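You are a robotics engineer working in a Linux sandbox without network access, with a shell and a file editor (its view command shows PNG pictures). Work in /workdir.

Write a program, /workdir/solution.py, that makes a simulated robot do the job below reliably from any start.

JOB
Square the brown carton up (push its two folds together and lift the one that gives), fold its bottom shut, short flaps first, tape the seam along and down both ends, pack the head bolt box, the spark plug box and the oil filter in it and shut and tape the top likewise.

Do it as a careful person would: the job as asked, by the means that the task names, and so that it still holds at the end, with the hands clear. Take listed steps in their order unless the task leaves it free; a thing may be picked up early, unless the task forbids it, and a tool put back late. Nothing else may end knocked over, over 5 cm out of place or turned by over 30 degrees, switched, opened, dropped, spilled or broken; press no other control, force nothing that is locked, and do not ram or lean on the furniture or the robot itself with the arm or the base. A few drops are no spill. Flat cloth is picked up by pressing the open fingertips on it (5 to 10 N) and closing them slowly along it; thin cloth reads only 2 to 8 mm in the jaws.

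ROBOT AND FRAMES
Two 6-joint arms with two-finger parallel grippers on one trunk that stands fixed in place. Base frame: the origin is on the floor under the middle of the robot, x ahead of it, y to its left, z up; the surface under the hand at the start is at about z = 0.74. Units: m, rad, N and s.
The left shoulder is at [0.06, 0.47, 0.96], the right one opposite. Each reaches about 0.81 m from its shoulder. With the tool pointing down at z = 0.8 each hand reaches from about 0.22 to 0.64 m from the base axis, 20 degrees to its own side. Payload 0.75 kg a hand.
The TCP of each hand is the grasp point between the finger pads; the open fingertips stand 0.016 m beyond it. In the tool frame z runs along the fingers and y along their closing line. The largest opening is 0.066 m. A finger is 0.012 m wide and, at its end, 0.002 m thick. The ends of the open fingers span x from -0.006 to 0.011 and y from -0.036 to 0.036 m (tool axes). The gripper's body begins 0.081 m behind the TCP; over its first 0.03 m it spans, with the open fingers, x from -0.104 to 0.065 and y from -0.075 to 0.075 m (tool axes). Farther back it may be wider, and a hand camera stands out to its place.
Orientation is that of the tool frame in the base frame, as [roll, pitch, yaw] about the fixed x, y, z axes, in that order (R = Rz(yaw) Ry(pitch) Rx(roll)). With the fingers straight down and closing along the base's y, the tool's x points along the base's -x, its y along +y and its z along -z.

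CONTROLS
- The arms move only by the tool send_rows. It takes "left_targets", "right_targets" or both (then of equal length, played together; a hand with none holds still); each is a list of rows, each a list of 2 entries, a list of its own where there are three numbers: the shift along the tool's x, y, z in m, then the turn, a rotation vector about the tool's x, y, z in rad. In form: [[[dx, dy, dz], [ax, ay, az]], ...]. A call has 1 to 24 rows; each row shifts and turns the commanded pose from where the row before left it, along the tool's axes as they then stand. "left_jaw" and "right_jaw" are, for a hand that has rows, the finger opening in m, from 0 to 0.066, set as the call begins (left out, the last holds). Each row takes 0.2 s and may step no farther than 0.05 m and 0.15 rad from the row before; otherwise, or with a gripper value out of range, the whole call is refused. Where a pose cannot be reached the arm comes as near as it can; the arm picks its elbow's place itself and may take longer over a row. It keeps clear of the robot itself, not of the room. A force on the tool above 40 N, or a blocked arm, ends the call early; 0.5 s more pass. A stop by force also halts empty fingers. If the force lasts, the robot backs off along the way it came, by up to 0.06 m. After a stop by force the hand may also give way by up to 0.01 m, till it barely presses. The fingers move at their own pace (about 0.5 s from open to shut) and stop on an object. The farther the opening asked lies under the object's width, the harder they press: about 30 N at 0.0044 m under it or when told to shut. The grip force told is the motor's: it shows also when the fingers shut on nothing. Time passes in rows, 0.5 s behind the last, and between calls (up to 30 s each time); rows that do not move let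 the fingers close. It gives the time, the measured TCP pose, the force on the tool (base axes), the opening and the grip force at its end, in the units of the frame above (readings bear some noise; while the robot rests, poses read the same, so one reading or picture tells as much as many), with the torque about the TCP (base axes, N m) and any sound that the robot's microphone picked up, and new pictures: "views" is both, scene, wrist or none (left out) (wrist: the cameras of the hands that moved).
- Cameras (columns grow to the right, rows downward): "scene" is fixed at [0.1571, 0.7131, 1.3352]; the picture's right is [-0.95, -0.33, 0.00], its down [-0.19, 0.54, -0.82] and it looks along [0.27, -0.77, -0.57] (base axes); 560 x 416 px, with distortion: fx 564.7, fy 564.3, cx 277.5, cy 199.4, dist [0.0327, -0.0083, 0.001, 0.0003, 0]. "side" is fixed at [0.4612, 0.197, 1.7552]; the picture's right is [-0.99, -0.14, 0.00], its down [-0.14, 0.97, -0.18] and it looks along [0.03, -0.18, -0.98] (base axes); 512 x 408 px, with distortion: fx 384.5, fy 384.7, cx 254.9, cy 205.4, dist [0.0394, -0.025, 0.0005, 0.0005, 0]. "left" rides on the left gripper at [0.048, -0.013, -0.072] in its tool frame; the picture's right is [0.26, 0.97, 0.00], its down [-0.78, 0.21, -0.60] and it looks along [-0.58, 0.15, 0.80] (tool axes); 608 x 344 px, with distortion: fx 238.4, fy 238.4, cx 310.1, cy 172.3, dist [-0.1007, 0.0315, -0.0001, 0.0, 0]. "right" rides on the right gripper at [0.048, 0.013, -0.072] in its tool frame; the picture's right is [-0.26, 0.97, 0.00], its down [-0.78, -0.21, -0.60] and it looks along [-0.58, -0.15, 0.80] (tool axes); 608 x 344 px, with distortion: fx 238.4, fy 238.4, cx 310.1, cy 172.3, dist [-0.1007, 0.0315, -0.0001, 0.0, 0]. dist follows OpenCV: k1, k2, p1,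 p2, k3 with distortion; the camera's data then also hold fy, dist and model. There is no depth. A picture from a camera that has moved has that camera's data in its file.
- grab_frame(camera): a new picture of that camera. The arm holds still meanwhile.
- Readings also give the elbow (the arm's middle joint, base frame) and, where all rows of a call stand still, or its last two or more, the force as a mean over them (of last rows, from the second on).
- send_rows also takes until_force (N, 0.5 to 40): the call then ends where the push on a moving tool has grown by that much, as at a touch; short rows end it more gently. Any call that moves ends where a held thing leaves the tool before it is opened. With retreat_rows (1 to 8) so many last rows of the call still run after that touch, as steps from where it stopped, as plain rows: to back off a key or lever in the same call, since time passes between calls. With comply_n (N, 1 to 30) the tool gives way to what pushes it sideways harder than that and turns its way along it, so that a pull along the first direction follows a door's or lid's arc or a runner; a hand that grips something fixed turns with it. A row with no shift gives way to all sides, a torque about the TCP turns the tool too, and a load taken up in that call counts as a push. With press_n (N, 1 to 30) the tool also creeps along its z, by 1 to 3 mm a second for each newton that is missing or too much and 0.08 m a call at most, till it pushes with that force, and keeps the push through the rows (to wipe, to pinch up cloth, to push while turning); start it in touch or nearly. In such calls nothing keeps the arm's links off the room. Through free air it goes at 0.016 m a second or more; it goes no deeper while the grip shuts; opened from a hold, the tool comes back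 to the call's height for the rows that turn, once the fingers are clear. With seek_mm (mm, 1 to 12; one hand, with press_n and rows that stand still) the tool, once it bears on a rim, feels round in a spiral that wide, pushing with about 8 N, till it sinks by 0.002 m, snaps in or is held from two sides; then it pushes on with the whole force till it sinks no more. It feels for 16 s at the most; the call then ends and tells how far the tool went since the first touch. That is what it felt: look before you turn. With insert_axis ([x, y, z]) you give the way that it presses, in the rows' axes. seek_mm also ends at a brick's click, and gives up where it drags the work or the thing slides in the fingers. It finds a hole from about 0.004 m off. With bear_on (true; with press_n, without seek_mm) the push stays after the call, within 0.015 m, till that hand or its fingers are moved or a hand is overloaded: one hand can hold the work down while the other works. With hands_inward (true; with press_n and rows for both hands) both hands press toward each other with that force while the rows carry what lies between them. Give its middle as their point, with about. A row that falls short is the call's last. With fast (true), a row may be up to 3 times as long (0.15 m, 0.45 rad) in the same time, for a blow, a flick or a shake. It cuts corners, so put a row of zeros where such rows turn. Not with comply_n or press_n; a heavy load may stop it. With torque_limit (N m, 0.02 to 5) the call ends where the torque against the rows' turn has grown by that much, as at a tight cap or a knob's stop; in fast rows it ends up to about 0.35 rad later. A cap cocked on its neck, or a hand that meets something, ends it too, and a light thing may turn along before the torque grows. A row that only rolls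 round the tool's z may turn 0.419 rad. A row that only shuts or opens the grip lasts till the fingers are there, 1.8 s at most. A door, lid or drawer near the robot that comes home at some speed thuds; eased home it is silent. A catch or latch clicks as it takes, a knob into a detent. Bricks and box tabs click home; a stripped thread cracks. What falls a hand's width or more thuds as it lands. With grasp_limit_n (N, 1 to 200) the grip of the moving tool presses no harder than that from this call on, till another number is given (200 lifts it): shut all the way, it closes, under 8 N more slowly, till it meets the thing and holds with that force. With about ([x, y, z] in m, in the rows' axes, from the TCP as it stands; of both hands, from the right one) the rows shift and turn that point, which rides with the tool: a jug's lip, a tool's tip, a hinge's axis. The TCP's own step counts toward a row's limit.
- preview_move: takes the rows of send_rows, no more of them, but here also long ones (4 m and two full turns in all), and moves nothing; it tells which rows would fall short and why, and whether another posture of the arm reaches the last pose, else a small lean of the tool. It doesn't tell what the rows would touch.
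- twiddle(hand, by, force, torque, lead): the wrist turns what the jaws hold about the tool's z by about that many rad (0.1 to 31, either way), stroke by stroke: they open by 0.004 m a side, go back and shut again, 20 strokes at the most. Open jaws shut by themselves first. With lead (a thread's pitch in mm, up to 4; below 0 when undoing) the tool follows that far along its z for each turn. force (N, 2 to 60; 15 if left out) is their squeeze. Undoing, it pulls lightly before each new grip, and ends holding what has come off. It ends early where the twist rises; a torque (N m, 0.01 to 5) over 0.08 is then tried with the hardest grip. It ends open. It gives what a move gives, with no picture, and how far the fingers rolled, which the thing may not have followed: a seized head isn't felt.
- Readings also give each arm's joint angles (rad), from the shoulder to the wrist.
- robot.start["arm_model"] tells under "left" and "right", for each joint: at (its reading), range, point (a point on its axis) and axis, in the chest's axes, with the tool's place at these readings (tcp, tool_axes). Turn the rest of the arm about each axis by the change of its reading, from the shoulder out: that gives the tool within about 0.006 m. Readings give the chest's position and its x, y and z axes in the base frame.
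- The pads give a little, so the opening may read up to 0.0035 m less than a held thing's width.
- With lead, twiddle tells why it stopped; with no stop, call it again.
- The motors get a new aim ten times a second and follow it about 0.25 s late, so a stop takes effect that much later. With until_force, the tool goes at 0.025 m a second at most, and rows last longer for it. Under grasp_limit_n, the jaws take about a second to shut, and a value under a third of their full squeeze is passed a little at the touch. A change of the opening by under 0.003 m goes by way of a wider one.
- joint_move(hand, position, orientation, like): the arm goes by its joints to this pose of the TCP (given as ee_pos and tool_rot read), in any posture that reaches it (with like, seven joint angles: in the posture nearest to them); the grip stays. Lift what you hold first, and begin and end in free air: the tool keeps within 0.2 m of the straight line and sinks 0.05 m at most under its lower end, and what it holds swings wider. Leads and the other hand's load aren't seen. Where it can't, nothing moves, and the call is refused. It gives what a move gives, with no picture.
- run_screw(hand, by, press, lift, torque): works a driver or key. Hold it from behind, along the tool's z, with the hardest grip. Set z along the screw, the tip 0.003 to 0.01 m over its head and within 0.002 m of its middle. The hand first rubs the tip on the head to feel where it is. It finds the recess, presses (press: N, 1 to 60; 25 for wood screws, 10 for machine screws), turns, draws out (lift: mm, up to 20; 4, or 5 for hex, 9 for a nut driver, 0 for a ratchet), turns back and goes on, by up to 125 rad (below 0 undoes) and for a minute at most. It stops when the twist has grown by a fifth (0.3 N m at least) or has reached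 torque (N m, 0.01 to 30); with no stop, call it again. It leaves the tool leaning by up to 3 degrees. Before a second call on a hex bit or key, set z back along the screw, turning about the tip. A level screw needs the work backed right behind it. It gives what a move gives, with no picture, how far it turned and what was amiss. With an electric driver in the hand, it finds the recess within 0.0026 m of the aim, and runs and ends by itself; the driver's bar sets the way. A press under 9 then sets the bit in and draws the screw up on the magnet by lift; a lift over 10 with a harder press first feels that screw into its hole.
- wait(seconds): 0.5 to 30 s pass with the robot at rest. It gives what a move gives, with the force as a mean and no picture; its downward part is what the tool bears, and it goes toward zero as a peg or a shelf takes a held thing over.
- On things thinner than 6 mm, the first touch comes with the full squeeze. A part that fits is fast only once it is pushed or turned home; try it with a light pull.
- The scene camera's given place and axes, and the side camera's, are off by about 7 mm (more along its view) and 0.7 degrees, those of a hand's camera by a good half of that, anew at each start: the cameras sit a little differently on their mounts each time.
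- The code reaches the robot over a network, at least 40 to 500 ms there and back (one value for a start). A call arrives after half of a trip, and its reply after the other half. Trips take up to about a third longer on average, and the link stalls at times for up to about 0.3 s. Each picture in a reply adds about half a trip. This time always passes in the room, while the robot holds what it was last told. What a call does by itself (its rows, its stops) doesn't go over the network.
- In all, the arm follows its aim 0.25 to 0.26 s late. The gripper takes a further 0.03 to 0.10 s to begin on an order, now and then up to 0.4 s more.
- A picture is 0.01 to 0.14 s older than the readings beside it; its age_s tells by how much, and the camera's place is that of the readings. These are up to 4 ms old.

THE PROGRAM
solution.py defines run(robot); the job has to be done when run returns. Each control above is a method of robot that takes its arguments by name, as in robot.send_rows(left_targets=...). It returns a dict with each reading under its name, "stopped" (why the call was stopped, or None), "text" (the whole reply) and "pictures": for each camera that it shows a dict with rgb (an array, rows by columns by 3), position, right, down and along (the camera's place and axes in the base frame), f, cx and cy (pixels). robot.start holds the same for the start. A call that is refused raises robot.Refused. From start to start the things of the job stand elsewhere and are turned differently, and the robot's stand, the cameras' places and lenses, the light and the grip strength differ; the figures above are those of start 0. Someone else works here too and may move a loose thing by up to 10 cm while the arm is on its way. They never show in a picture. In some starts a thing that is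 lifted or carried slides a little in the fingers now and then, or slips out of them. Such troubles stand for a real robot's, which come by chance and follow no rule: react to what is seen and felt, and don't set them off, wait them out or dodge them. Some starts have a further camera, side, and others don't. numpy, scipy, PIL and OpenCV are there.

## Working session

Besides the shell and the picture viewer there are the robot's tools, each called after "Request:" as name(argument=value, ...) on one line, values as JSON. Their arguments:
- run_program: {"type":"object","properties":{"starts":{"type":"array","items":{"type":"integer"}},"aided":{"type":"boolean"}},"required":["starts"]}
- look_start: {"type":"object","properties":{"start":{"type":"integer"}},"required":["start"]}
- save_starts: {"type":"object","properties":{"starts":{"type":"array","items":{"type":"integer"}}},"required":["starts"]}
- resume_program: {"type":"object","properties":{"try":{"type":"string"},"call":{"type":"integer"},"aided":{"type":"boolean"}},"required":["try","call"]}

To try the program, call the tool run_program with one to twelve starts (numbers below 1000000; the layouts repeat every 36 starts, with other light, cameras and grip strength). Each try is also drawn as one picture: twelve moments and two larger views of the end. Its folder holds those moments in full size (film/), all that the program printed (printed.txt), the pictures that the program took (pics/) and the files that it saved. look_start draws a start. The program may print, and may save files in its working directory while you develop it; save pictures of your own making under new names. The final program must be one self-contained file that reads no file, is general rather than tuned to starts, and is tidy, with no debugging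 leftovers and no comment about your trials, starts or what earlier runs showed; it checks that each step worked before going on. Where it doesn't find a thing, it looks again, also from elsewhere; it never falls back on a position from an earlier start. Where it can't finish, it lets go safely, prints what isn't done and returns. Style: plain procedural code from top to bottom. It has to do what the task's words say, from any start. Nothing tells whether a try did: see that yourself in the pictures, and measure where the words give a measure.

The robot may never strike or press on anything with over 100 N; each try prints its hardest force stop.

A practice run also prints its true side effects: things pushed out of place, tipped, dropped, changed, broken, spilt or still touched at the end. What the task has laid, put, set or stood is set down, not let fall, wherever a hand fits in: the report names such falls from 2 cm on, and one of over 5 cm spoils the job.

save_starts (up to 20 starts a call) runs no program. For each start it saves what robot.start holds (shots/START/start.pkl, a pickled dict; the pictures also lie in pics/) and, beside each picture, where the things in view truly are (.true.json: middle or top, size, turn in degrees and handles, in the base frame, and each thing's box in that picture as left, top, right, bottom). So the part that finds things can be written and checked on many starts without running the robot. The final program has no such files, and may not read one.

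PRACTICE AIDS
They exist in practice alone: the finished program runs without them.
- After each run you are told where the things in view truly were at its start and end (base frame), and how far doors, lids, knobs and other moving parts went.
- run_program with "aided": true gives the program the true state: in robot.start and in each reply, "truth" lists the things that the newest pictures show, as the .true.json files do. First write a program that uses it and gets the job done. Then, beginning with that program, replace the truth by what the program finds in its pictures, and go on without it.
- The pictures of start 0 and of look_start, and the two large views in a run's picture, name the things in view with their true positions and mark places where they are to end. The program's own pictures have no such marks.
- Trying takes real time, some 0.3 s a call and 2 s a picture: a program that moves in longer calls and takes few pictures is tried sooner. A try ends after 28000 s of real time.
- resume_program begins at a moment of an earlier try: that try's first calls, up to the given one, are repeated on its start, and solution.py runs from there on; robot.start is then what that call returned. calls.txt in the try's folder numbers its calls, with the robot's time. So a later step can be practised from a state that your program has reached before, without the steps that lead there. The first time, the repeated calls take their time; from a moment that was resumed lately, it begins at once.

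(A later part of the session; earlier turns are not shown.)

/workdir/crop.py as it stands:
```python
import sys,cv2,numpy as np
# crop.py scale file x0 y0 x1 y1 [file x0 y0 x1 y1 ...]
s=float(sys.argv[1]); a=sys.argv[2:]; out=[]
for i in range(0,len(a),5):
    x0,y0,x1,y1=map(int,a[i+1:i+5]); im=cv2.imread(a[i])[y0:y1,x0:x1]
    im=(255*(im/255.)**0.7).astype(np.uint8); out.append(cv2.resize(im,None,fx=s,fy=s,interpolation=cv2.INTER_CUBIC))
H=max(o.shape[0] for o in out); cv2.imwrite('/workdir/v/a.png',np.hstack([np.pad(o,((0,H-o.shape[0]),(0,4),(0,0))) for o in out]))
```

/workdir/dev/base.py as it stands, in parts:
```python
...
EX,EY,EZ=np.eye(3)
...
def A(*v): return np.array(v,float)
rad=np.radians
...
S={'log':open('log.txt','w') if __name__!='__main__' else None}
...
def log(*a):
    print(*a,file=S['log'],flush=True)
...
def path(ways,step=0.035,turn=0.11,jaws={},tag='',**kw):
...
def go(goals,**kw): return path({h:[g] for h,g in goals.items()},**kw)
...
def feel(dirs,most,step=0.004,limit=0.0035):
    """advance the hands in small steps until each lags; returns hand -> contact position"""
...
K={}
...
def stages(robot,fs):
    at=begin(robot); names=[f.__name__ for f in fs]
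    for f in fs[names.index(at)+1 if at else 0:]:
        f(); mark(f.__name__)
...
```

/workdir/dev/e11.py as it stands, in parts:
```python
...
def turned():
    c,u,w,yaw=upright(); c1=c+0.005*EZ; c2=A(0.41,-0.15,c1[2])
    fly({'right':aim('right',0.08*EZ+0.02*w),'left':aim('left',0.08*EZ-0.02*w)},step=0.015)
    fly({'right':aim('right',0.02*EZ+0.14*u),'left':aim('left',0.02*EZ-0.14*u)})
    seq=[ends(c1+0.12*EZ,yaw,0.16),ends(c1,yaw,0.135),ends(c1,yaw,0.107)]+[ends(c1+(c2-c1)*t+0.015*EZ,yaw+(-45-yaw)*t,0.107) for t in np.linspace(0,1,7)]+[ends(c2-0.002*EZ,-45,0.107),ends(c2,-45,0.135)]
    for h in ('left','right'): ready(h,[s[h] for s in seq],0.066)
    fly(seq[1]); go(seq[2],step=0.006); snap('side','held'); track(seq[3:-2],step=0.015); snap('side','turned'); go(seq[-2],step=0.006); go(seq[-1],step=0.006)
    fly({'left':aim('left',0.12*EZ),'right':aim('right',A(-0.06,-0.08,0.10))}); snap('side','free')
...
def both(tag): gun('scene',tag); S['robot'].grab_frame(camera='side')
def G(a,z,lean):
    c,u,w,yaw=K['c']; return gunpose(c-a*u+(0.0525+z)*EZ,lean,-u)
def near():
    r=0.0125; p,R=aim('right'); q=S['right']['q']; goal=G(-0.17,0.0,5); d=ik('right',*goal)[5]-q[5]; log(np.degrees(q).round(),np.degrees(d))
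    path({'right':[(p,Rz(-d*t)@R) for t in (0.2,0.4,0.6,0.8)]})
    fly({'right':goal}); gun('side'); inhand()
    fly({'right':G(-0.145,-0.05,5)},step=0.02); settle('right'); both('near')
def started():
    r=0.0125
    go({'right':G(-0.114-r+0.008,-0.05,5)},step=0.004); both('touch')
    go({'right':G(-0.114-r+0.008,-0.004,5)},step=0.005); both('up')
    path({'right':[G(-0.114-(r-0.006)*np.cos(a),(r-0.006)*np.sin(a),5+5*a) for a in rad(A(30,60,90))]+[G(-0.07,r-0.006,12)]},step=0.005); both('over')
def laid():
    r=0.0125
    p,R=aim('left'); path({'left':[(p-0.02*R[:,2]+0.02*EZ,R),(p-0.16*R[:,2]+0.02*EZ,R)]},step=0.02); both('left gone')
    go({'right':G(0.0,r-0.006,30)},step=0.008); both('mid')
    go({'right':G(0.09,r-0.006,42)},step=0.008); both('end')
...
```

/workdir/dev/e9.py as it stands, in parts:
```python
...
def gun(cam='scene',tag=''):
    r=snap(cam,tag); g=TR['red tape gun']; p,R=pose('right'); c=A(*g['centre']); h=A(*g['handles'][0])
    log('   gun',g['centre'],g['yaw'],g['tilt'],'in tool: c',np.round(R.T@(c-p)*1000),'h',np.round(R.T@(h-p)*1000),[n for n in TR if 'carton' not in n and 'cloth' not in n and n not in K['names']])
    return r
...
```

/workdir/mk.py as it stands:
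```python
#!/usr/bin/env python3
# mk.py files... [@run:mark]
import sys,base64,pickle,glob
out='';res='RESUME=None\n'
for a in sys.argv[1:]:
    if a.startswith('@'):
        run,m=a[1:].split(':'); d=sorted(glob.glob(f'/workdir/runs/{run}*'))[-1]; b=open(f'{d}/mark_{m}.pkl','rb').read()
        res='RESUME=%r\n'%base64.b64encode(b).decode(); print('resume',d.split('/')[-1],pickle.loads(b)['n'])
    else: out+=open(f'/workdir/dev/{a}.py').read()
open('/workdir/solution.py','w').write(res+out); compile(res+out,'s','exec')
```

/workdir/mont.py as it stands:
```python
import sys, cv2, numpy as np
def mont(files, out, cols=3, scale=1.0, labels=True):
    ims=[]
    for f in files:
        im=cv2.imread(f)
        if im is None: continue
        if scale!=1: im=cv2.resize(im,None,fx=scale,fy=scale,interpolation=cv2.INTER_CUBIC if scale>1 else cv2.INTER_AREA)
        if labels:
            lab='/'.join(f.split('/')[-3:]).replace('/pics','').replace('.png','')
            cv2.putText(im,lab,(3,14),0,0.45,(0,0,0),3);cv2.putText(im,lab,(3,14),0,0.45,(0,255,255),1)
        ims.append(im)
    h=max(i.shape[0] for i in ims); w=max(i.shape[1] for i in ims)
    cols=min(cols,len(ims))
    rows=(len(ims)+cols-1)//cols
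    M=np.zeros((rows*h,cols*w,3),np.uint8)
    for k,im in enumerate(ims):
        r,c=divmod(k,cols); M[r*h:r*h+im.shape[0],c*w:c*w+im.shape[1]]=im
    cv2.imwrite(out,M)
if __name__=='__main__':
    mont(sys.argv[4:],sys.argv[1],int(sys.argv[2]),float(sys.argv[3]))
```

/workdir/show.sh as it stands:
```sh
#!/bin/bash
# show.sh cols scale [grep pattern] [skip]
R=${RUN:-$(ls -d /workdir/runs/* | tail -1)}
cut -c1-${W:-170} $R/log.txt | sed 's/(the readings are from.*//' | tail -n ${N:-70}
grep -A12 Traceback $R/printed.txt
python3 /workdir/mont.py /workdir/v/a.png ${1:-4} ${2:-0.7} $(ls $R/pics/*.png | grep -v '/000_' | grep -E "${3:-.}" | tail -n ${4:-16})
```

View /workdir/v/a.png

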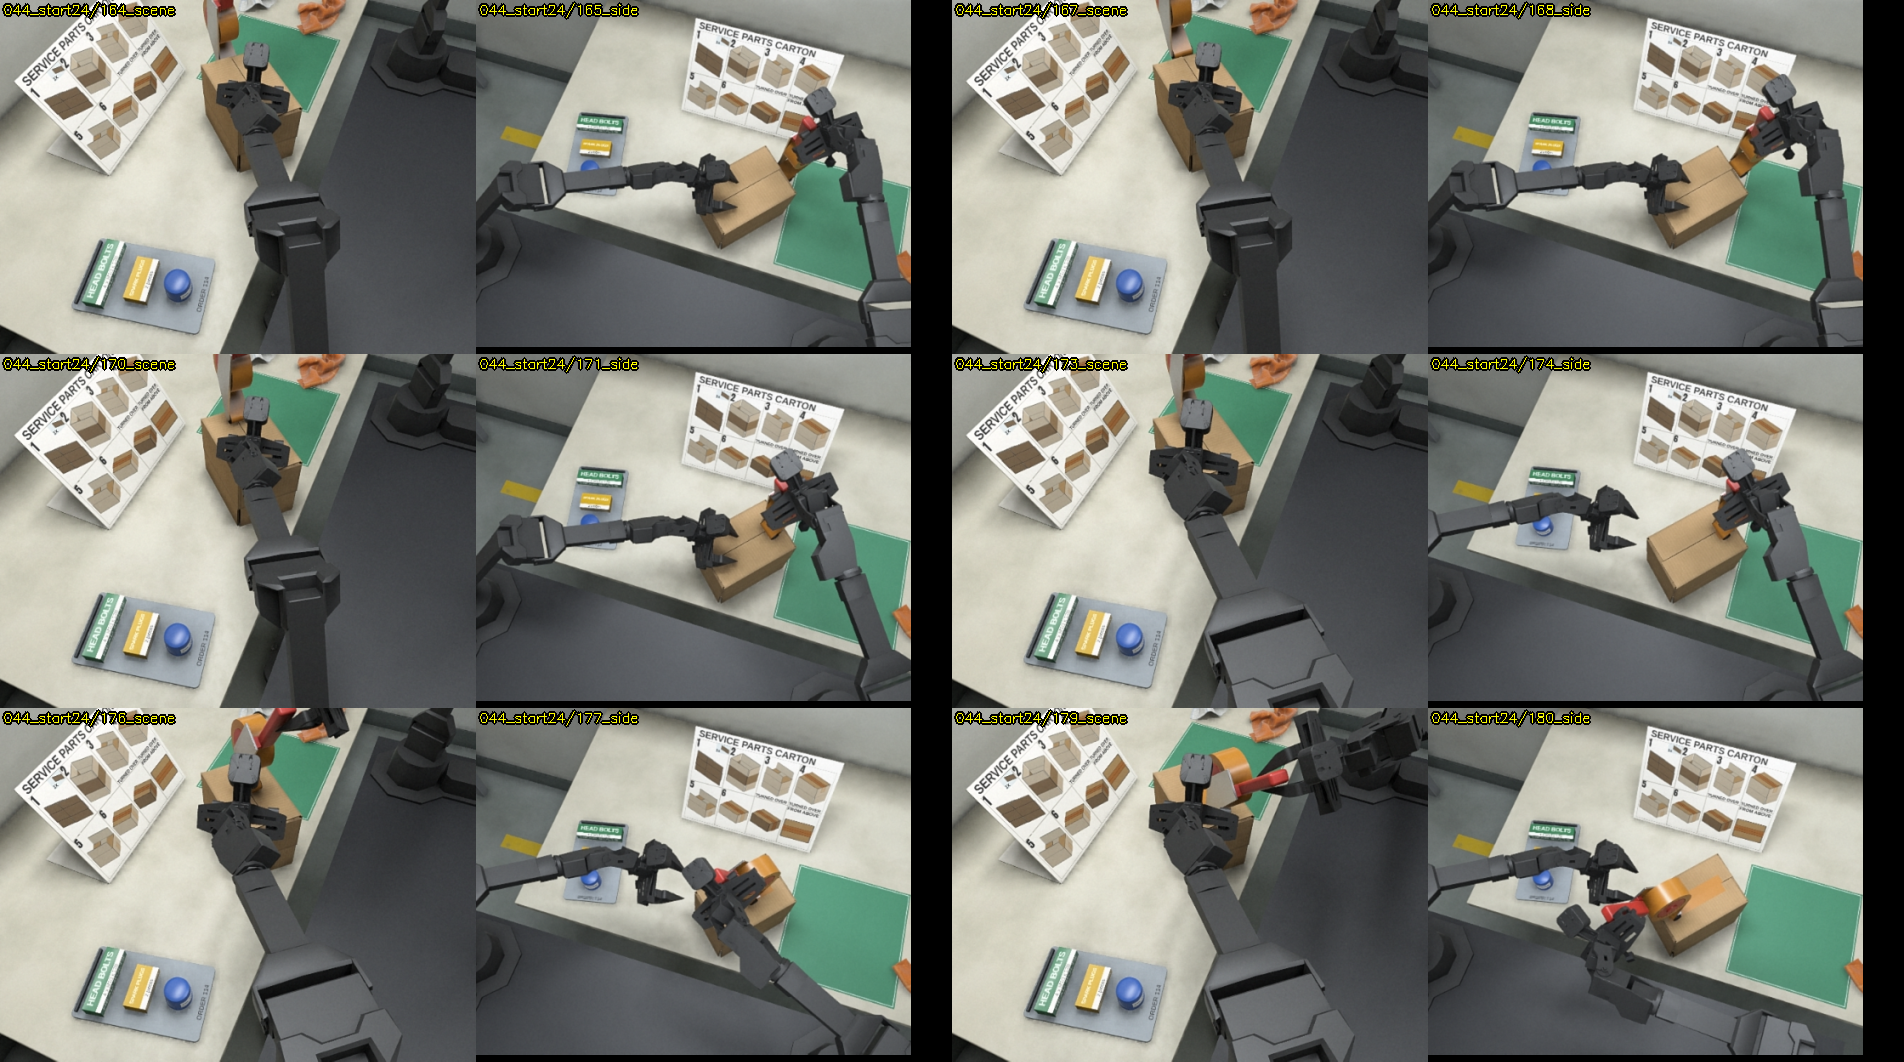

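```bash
cd /workdir
python3 crop.py 5 runs/044_start24/pics/180_side.png 230 150 390 300 runs/044_start24/pics/168_side.png 280 110 440 260
```

```text
(no output)
```

View /workdir/v/a.png

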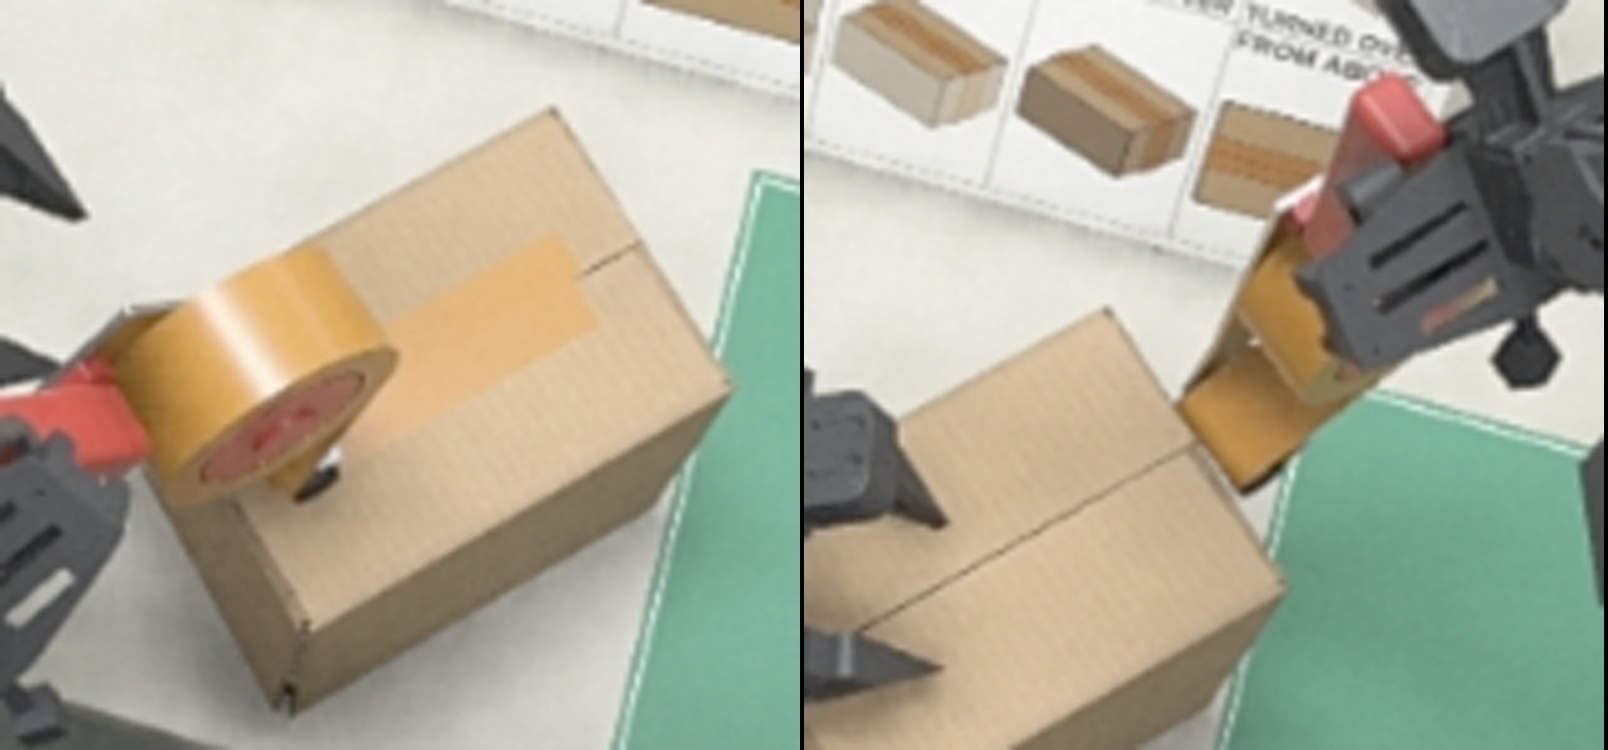

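```bash
cd /workdir && cat > dev/e12.py <<'E'
def probe():
    r=0.0125; feel({'left':-EZ},0.006,step=0.003,limit=0.02)
    for lean,d in ((5,0.016),(5,0.026),(-12,0.016),(-12,0.026),(-28,0.016),(-28,0.026)):
        log('--- lean',lean,d)
        go({'right':G(-0.114-r-0.005,-0.055,lean)},step=0.01); go({'right':G(-0.114-r+d,-0.055,lean)},step=0.005); w=S['robot'].wait(seconds=1); log([l for l in w['text'].split('\n') if 'heard' in l])
        r2=go({'right':G(-0.114-r+d,-0.02,lean)},step=0.005); gun('side')
        if 'rip' in r2['text'].split('heard')[-1] and 'heard' in r2['text']: break
        go({'right':G(-0.114-r-0.005,-0.02,lean)},step=0.01)
    K['d']=d; K['lean']=lean
def over():
    r=0.0125; d=K['d']; l=K['lean']
    go({'right':G(-0.114-r+d,-0.004,l)},step=0.005)
    path({'right':[G(-0.114-(r-d)*np.cos(a),(r-0.008)*np.sin(a),l+(10-l)*a/3) for a in rad(A(30,60,90))]+[G(-0.07,r-0.008,12)]},step=0.005); both('over')
def run(robot): stages(robot,[near,probe,over,laid])
E
python3 mk.py base e9 e11 e12 @044:near
```

```text
resume 044_start24 130
```

Request:
resume_program(try="044_start24", call=130, aided=true)

```text
start 24: the program ran to its end; ended at 292 s after 52 calls; force stops 0; side effects: tape gun is still touched; picture: runs/045_start24/film.png
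truly, at the start (base frame, m): brown carton middle [0.418, -0.036, 0.742], turned -90.0 degrees; head bolt box middle [0.532, 0.33, 0.763], turned -78.0 degrees; brown carton inside top [0.373, -0.036, 0.818], turned -90.0 degrees; spark plug box middle [0.454, 0.313, 0.761], turned -78.0 degrees; oil filter middle [0.376, 0.297, 0.775], turned -78.0 degrees; order board middle [0.449, 0.312, 0.749], turned -78.0 degrees; brown carton left bottom flap middle [0.333, -0.001, 0.748], turned to 0.0 degrees (shut 90.0, open 0.0); brown carton front bottom flap middle [0.329, -0.036, 0.742], turned to 0.0 degrees (shut 90.0, open 0.0); brown carton left wall middle [0.418, -0.001, 0.748], turned to 2.0 degrees (shut 90.0, open 0.0); brown carton back bottom flap middle [0.329, -0.186, 0.751], turned to 0.0 degrees (shut 90.0, open 0.0); brown carton back wall middle [0.418, -0.186, 0.751], turned to 178.0 degrees (shut 90.0, open 0.0); brown carton left top flap middle [0.503, -0.001, 0.748], turned to 0.0 degrees (shut 90.0, open 0.0); brown carton front top flap middle [0.507, -0.036, 0.742], turned to 0.0 degrees (shut 90.0, open 0.0); brown carton back top flap middle [0.507, -0.186, 0.751], turned to 0.0 degrees (shut 90.0, open 0.0); red tape gun middle [0.448, -0.42, 0.769], turned 0.0 degrees
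truly, at the end (base frame, m): brown carton middle [0.352, -0.21, 0.866], turned -42.0 degrees; head bolt box middle [0.532, 0.33, 0.763], turned -78.0 degrees; brown carton inside top [0.404, -0.154, 0.911], turned -42.0 degrees; spark plug box middle [0.454, 0.313, 0.761], turned -78.0 degrees; oil filter middle [0.376, 0.297, 0.775], turned -78.0 degrees; red tape gun middle [0.303, -0.071, 1.069], turned -44.0 degrees; brown carton left bottom flap middle [0.351, -0.107, 0.909], turned to 96.3 degrees (shut 90.0, open 0.0); brown carton left wall middle [0.324, -0.08, 0.866], turned to 87.4 degrees (shut 90.0, open 0.0); brown carton back bottom flap middle [0.435, -0.13, 0.917], turned to 90.3 degrees (shut 90.0, open 0.0); brown carton front bottom flap middle [0.378, -0.182, 0.917], turned to 90.3 degrees (shut 90.0, open 0.0); brown carton back wall middle [0.46, -0.101, 0.866], turned to 92.6 degrees (shut 90.0, open 0.0); brown carton left top flap middle [0.324, -0.08, 0.782], turned to -0.0 degrees (shut 90.0, open 0.0); brown carton right bottom flap middle [0.462, -0.204, 0.913], turned to 90.0 degrees (shut 90.0, open 0.0); brown carton back top flap middle [0.46, -0.102, 0.778], turned to 0.8 degrees (shut 90.0, open 0.0); brown carton right wall middle [0.489, -0.231, 0.866], turned to 87.4 degrees (shut 90.0, open 0.0); brown carton front top flap middle [0.352, -0.21, 0.778], turned to 0.3 degrees (shut 90.0, open 0.0)
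truly, parts that move: brown carton left bottom flap turns from 90 (shut) to 0 (open) degrees: 0 at the start, 0 to 96.4 on the way, 96.3 at the end; brown carton front bottom flap turns from 90 (shut) to 0 (open) degrees: 0 at the start, 0 to 90.4 on the way, 90.3 at the end; brown carton left wall turns from 90 (shut) to 0 (open) degrees: 2 at the start, 2 to 87.4 on the way, 87.4 at the end; brown carton back bottom flap turns from 90 (shut) to 0 (open) degrees: 0 at the start, 0 to 90.3 on the way, 90.3 at the end; brown carton back wall turns from 90 (shut) to 0 (open) degrees: 178 at the start, 92.6 to 178 on the way, 92.6 at the end; brown carton left top flap turns from 90 (shut) to 0 (open) degrees: 0 at the start, 0 to 0 on the way, -0 at the end; brown carton front top flap turns from 90 (shut) to 0 (open) degrees: 0 at the start, 0 to 0.4 on the way, 0.3 at the end; brown carton back top flap turns from 90 (shut) to 0 (open) degrees: 0 at the start, 0 to 1.1 on the way, 0.8 at the end
```

```bash
cd /workdir && N=120 W=130 ./show.sh 4 0.85 'side' 4 | grep -v '^  File\|^    '
```

```text
feel l t 212.7 at [ 0.38  -0.126  0.939] err [-2 -3 14] rot [-0.9 -0.7 -0.1] F [ 3 -2 15] gap 0.0659
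feel l t 213.5 at [ 0.381 -0.126  0.939] err [-1 -4 17] rot [-1.2 -0.7 -0.1] F [ 4 -5 15] gap 0.0659
--- lean 5 0.016
 r t 214.6 at [ 0.506 -0.257  1.115] err [-1 -3  2] rot [-0.  -0.2  0.4] F [14  5  2] gap 0.0216
 r t 216.2 at [ 0.494 -0.248  1.117] err [ 2 -9  3] rot [-1.3 -1.4  1. ] F [15  2  1] gap 0.0216
[]
 r t 219.9 at [ 0.491 -0.249  1.153] err [ 0 -9  5] rot [-1.3 -1.6  1. ] F [ -8  -8 -13] gap 0.0216
##  [0.352, -0.21, 0.866] -42.0 90 bB=90 bT=0 bw=92 fB=90 fT=0 lB=96 lT=0 lw=87 rB=90 rw=87
   gun [0.517, -0.269, 1.05] -48.0 89 in tool: c [ 64. -20.  85.] h [ 6. -2. 12.] []
 r t 221.4 at [ 0.504 -0.257  1.152] err [-3 -3  4] rot [ 0.4 -0.3  0.4] F [-13  -3 -12] gap 0.0216
--- lean 5 0.026
 r t 222.8 at [ 0.505 -0.257  1.115] err [-2 -3  2] rot [ 0.4 -0.   0.1] F [14  6  3] gap 0.0216
 r t 224.9 at [ 0.488 -0.243  1.116] err [  4 -10   3] rot [-1.6 -1.9  1.1] F [15  2  1] gap 0.0219
[]
 r t 228.6 at [ 0.486 -0.242  1.151] err [ 2 -9  3] rot [-1.5 -1.9  1.3] F [ -7  -8 -13] gap 0.0219
##  [0.352, -0.21, 0.866] -42.0 90 bB=90 bT=0 bw=92 fB=90 fT=0 lB=96 lT=0 lw=87 rB=90 rw=87
   gun [0.514, -0.265, 1.049] -46.0 89 in tool: c [ 64. -22.  84.] h [ 6. -2. 12.] []
 r t 230.2 at [ 0.505 -0.256  1.152] err [-2 -2  4] rot [ 0.6 -0.4  0.4] F [-11  -3 -12] gap 0.0216
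--- lean -12 0.016
 r t 232.7 at [ 0.561 -0.307  1.102] err [ 0 -4  3] rot [-0.2 -0.7  0.4] F [-14  -2 -11] gap 0.0216
 r t 234.4 at [ 0.548 -0.297  1.101] err [ 3 -8  1] rot [-1.1 -1.7  0.5] F [18  0  2] gap 0.0216
[]
 r t 238.2 at [ 0.547 -0.296  1.136] err [ 1 -8  1] rot [-1.1 -2.   0.9] F [-13  -4 -12] gap 0.0216
##  [0.352, -0.21, 0.866] -42.0 90 bB=90 bT=0 bw=92 fB=90 fT=0 lB=96 lT=0 lw=87 rB=90 rw=87
   gun [0.549, -0.294, 1.029] 142.0 89 in tool: c [ 62. -18.  85.] h [ 3. -1. 12.] []
 r t 239.6 at [ 0.56  -0.306  1.136] err [-1 -4  2] rot [-0.3 -0.8  0.7] F [-15  -1 -14] gap 0.0216
--- lean -12 0.026
 r t 241.1 at [ 0.562 -0.307  1.099] err [ 1 -5  0] rot [-0.2 -0.7  0. ] F [17  2  1] gap 0.0216
 r t 243.1 at [ 0.541 -0.292  1.102] err [  3 -11   2] rot [-1.2 -2.   0.6] F [18 -1  2] gap 0.0219
[]
 r t 246.8 at [ 0.541 -0.29   1.137] err [ 3 -9  2] rot [-1.2 -2.3  1.1] F [-12  -5 -13] gap 0.0219
##  [0.352, -0.21, 0.866] -42.0 90 bB=90 bT=0 bw=92 fB=90 fT=0 lB=96 lT=0 lw=87 rB=90 rw=87
   gun [0.546, -0.291, 1.029] 142.0 90 in tool: c [ 63. -22.  85.] h [ 5. -2. 12.] []
 r t 248.5 at [ 0.56  -0.306  1.138] err [-1 -3  3] rot [-0.2 -0.8  0.5] F [-14  -1 -13] gap 0.0219
--- lean -28 0.016
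 r t 251.3 at [ 0.608 -0.348  1.069] err [ 1 -5  1] rot [-0.4 -1.3  0.3] F [-19   2 -11] gap 0.0219
 r t 253.0 at [ 0.595 -0.337  1.069] err [ 3 -8  1] rot [-0.6 -1.9  0.4] F [22 -3  1] gap 0.0216
[]
 r t 256.7 at [ 0.594 -0.337  1.103] err [ 2 -7  0] rot [-0.9 -2.   0.7] F [-18  -2 -12] gap 0.0216
##  [0.352, -0.21, 0.866] -42.0 90 bB=90 bT=0 bw=92 fB=90 fT=0 lB=96 lT=0 lw=87 rB=90 rw=87
   gun [0.575, -0.315, 1.0] 140.0 89 in tool: c [ 62. -19.  85.] h [ 3. -1. 12.] []
 r t 258.1 at [ 0.607 -0.348  1.104] err [ 0 -4  1] rot [-0.3 -1.   0.5] F [-21   1 -14] gap 0.0219
--- lean -28 0.026
 r t 259.6 at [ 0.609 -0.349  1.067] err [ 2 -5 -1] rot [-0.3 -1.1  0.5] F [24  0  1] gap 0.0219
 r t 261.7 at [ 0.589 -0.334  1.068] err [  5 -11   0] rot [-1.1 -2.4  0.5] F [22 -4  1] gap 0.0219
[]
 r t 265.3 at [ 0.588 -0.332  1.104] err [ 4 -9  1] rot [-1.1 -2.9  0.9] F [-17  -4 -11] gap 0.0219
##  [0.352, -0.21, 0.866] -42.0 90 bB=90 bT=0 bw=92 fB=90 fT=0 lB=96 lT=0 lw=87 rB=90 rw=87
   gun [0.572, -0.312, 1.0] 139.0 90 in tool: c [ 62. -21.  85.] h [ 3. -1. 13.] []
 r t 267.0 at [ 0.609 -0.348  1.103] err [ 1 -4  0] rot [-0.3 -1.1  0.4] F [-21   1 -13] gap 0.0219
MARK probe 168
 r t 269.1 at [ 0.589 -0.333  1.118] err [  5 -10  -1] rot [-0.8 -2.1  0.3] F [25 -3  4] gap 0.0221
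TEXT ['heard: rip, rip']
 r t 279.4 at [ 0.437 -0.196  1.182] err [-2 -4 10] rot [ 1.  -1.1  0.3] F [10  6  7] gap 0.0216
## over [0.352, -0.21, 0.866] -42.0 90 bB=90 bT=0 bw=92 fB=90 fT=0 lB=96 lT=0 lw=87 rB=90 rw=87
   gun [0.471, -0.223, 1.079] -41.0 90 in tool: c [ 67. -20.  87.] h [ 8. -2. 14.] []
MARK over 173
 l t 282.3 at [0.351 0.005 1.027] err [-2  0 -7] rot [ 1.2  0.5 -0.6] F [ 7 -9 -1] gap 0.0659
## left gone [0.352, -0.21, 0.866] -42.0 90 bB=90 bT=0 bw=92 fB=90 fT=0 lB=96 lT=0 lw=87 rB=90 rw=87
   gun [0.471, -0.223, 1.079] -41.0 90 in tool: c [ 67. -20.  87.] h [ 8. -3. 14.] []
TEXT ['heard: rip, rip, rip']
 r t 287.2 at [ 0.333 -0.101  1.164] err [ 2 -6  9] rot [0.9 0.  0.4] F [ 0 -6 -4] gap 0.0216
## mid [0.352, -0.21, 0.866] -42.0 90 bB=90 bT=0 bw=92 fB=90 fT=0 lB=96 lT=0 lw=87 rB=90 rw=87
   gun [0.388, -0.15, 1.078] -43.0 90 in tool: c [ 69. -22.  88.] h [10. -5. 15.] []
TEXT ['heard: rip, rip']
 r t 291.9 at [ 0.235 -0.008  1.137] err [ 6 -5  7] rot [-0.3  0.4  0.4] F [  1 -13  -5] gap 0.0216
## end [0.352, -0.21, 0.866] -42.0 90 bB=90 bT=0 bw=92 fB=90 fT=0 lB=96 lT=0 lw=87 rB=90 rw=87
   gun [0.303, -0.071, 1.069] -44.0 89 in tool: c [ 69. -23.  88.] h [ 9. -6. 16.] []
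MARK laid 182
```

View /workdir/v/a.png

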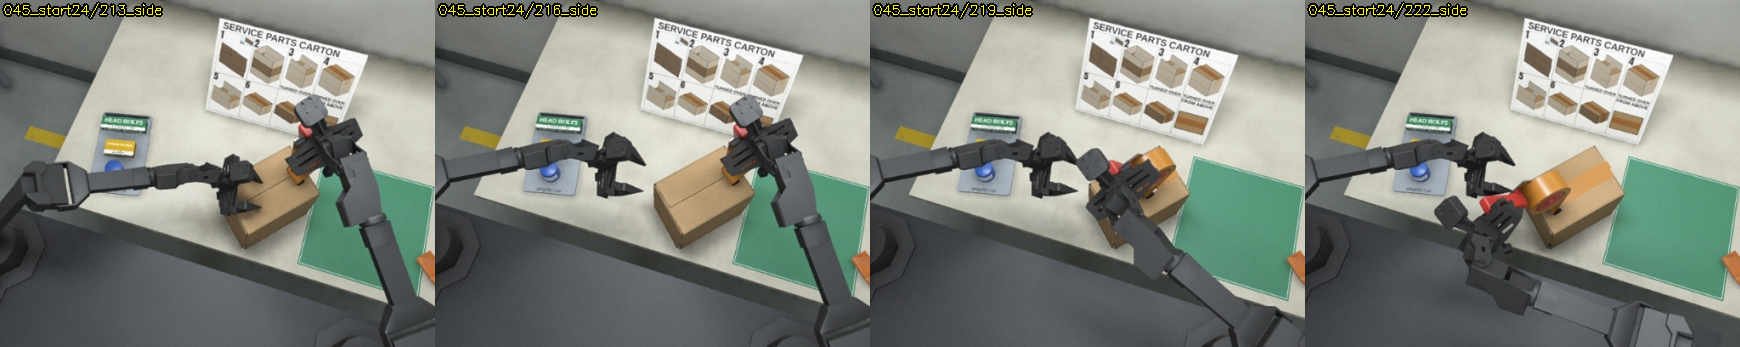

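```bash
cd /workdir && python3 crop.py 6 runs/045_start24/pics/222_side.png 290 160 390 260 runs/045_start24/pics/221_scene.png 160 20 300 120; ls runs/045_start24 runs/045_start24/film; grep -v '^$' runs/045_start24/printed.txt | tail -5 | cut -c1-300
```

```text
runs/045_start24:
calls.txt
film
film.png
log.txt
mark_laid.pkl
mark_over.pkl
mark_probe.pkl
pics
printed.txt
q.txt
solution.py

runs/045_start24/film:
00_181s.png
01_191s.png
02_202s.png
03_225s.png
04_238s.png
05_251s.png
06_265s.png
07_279s.png
08_280s.png
09_287s.png
10_292s.png
11_292s.png
```

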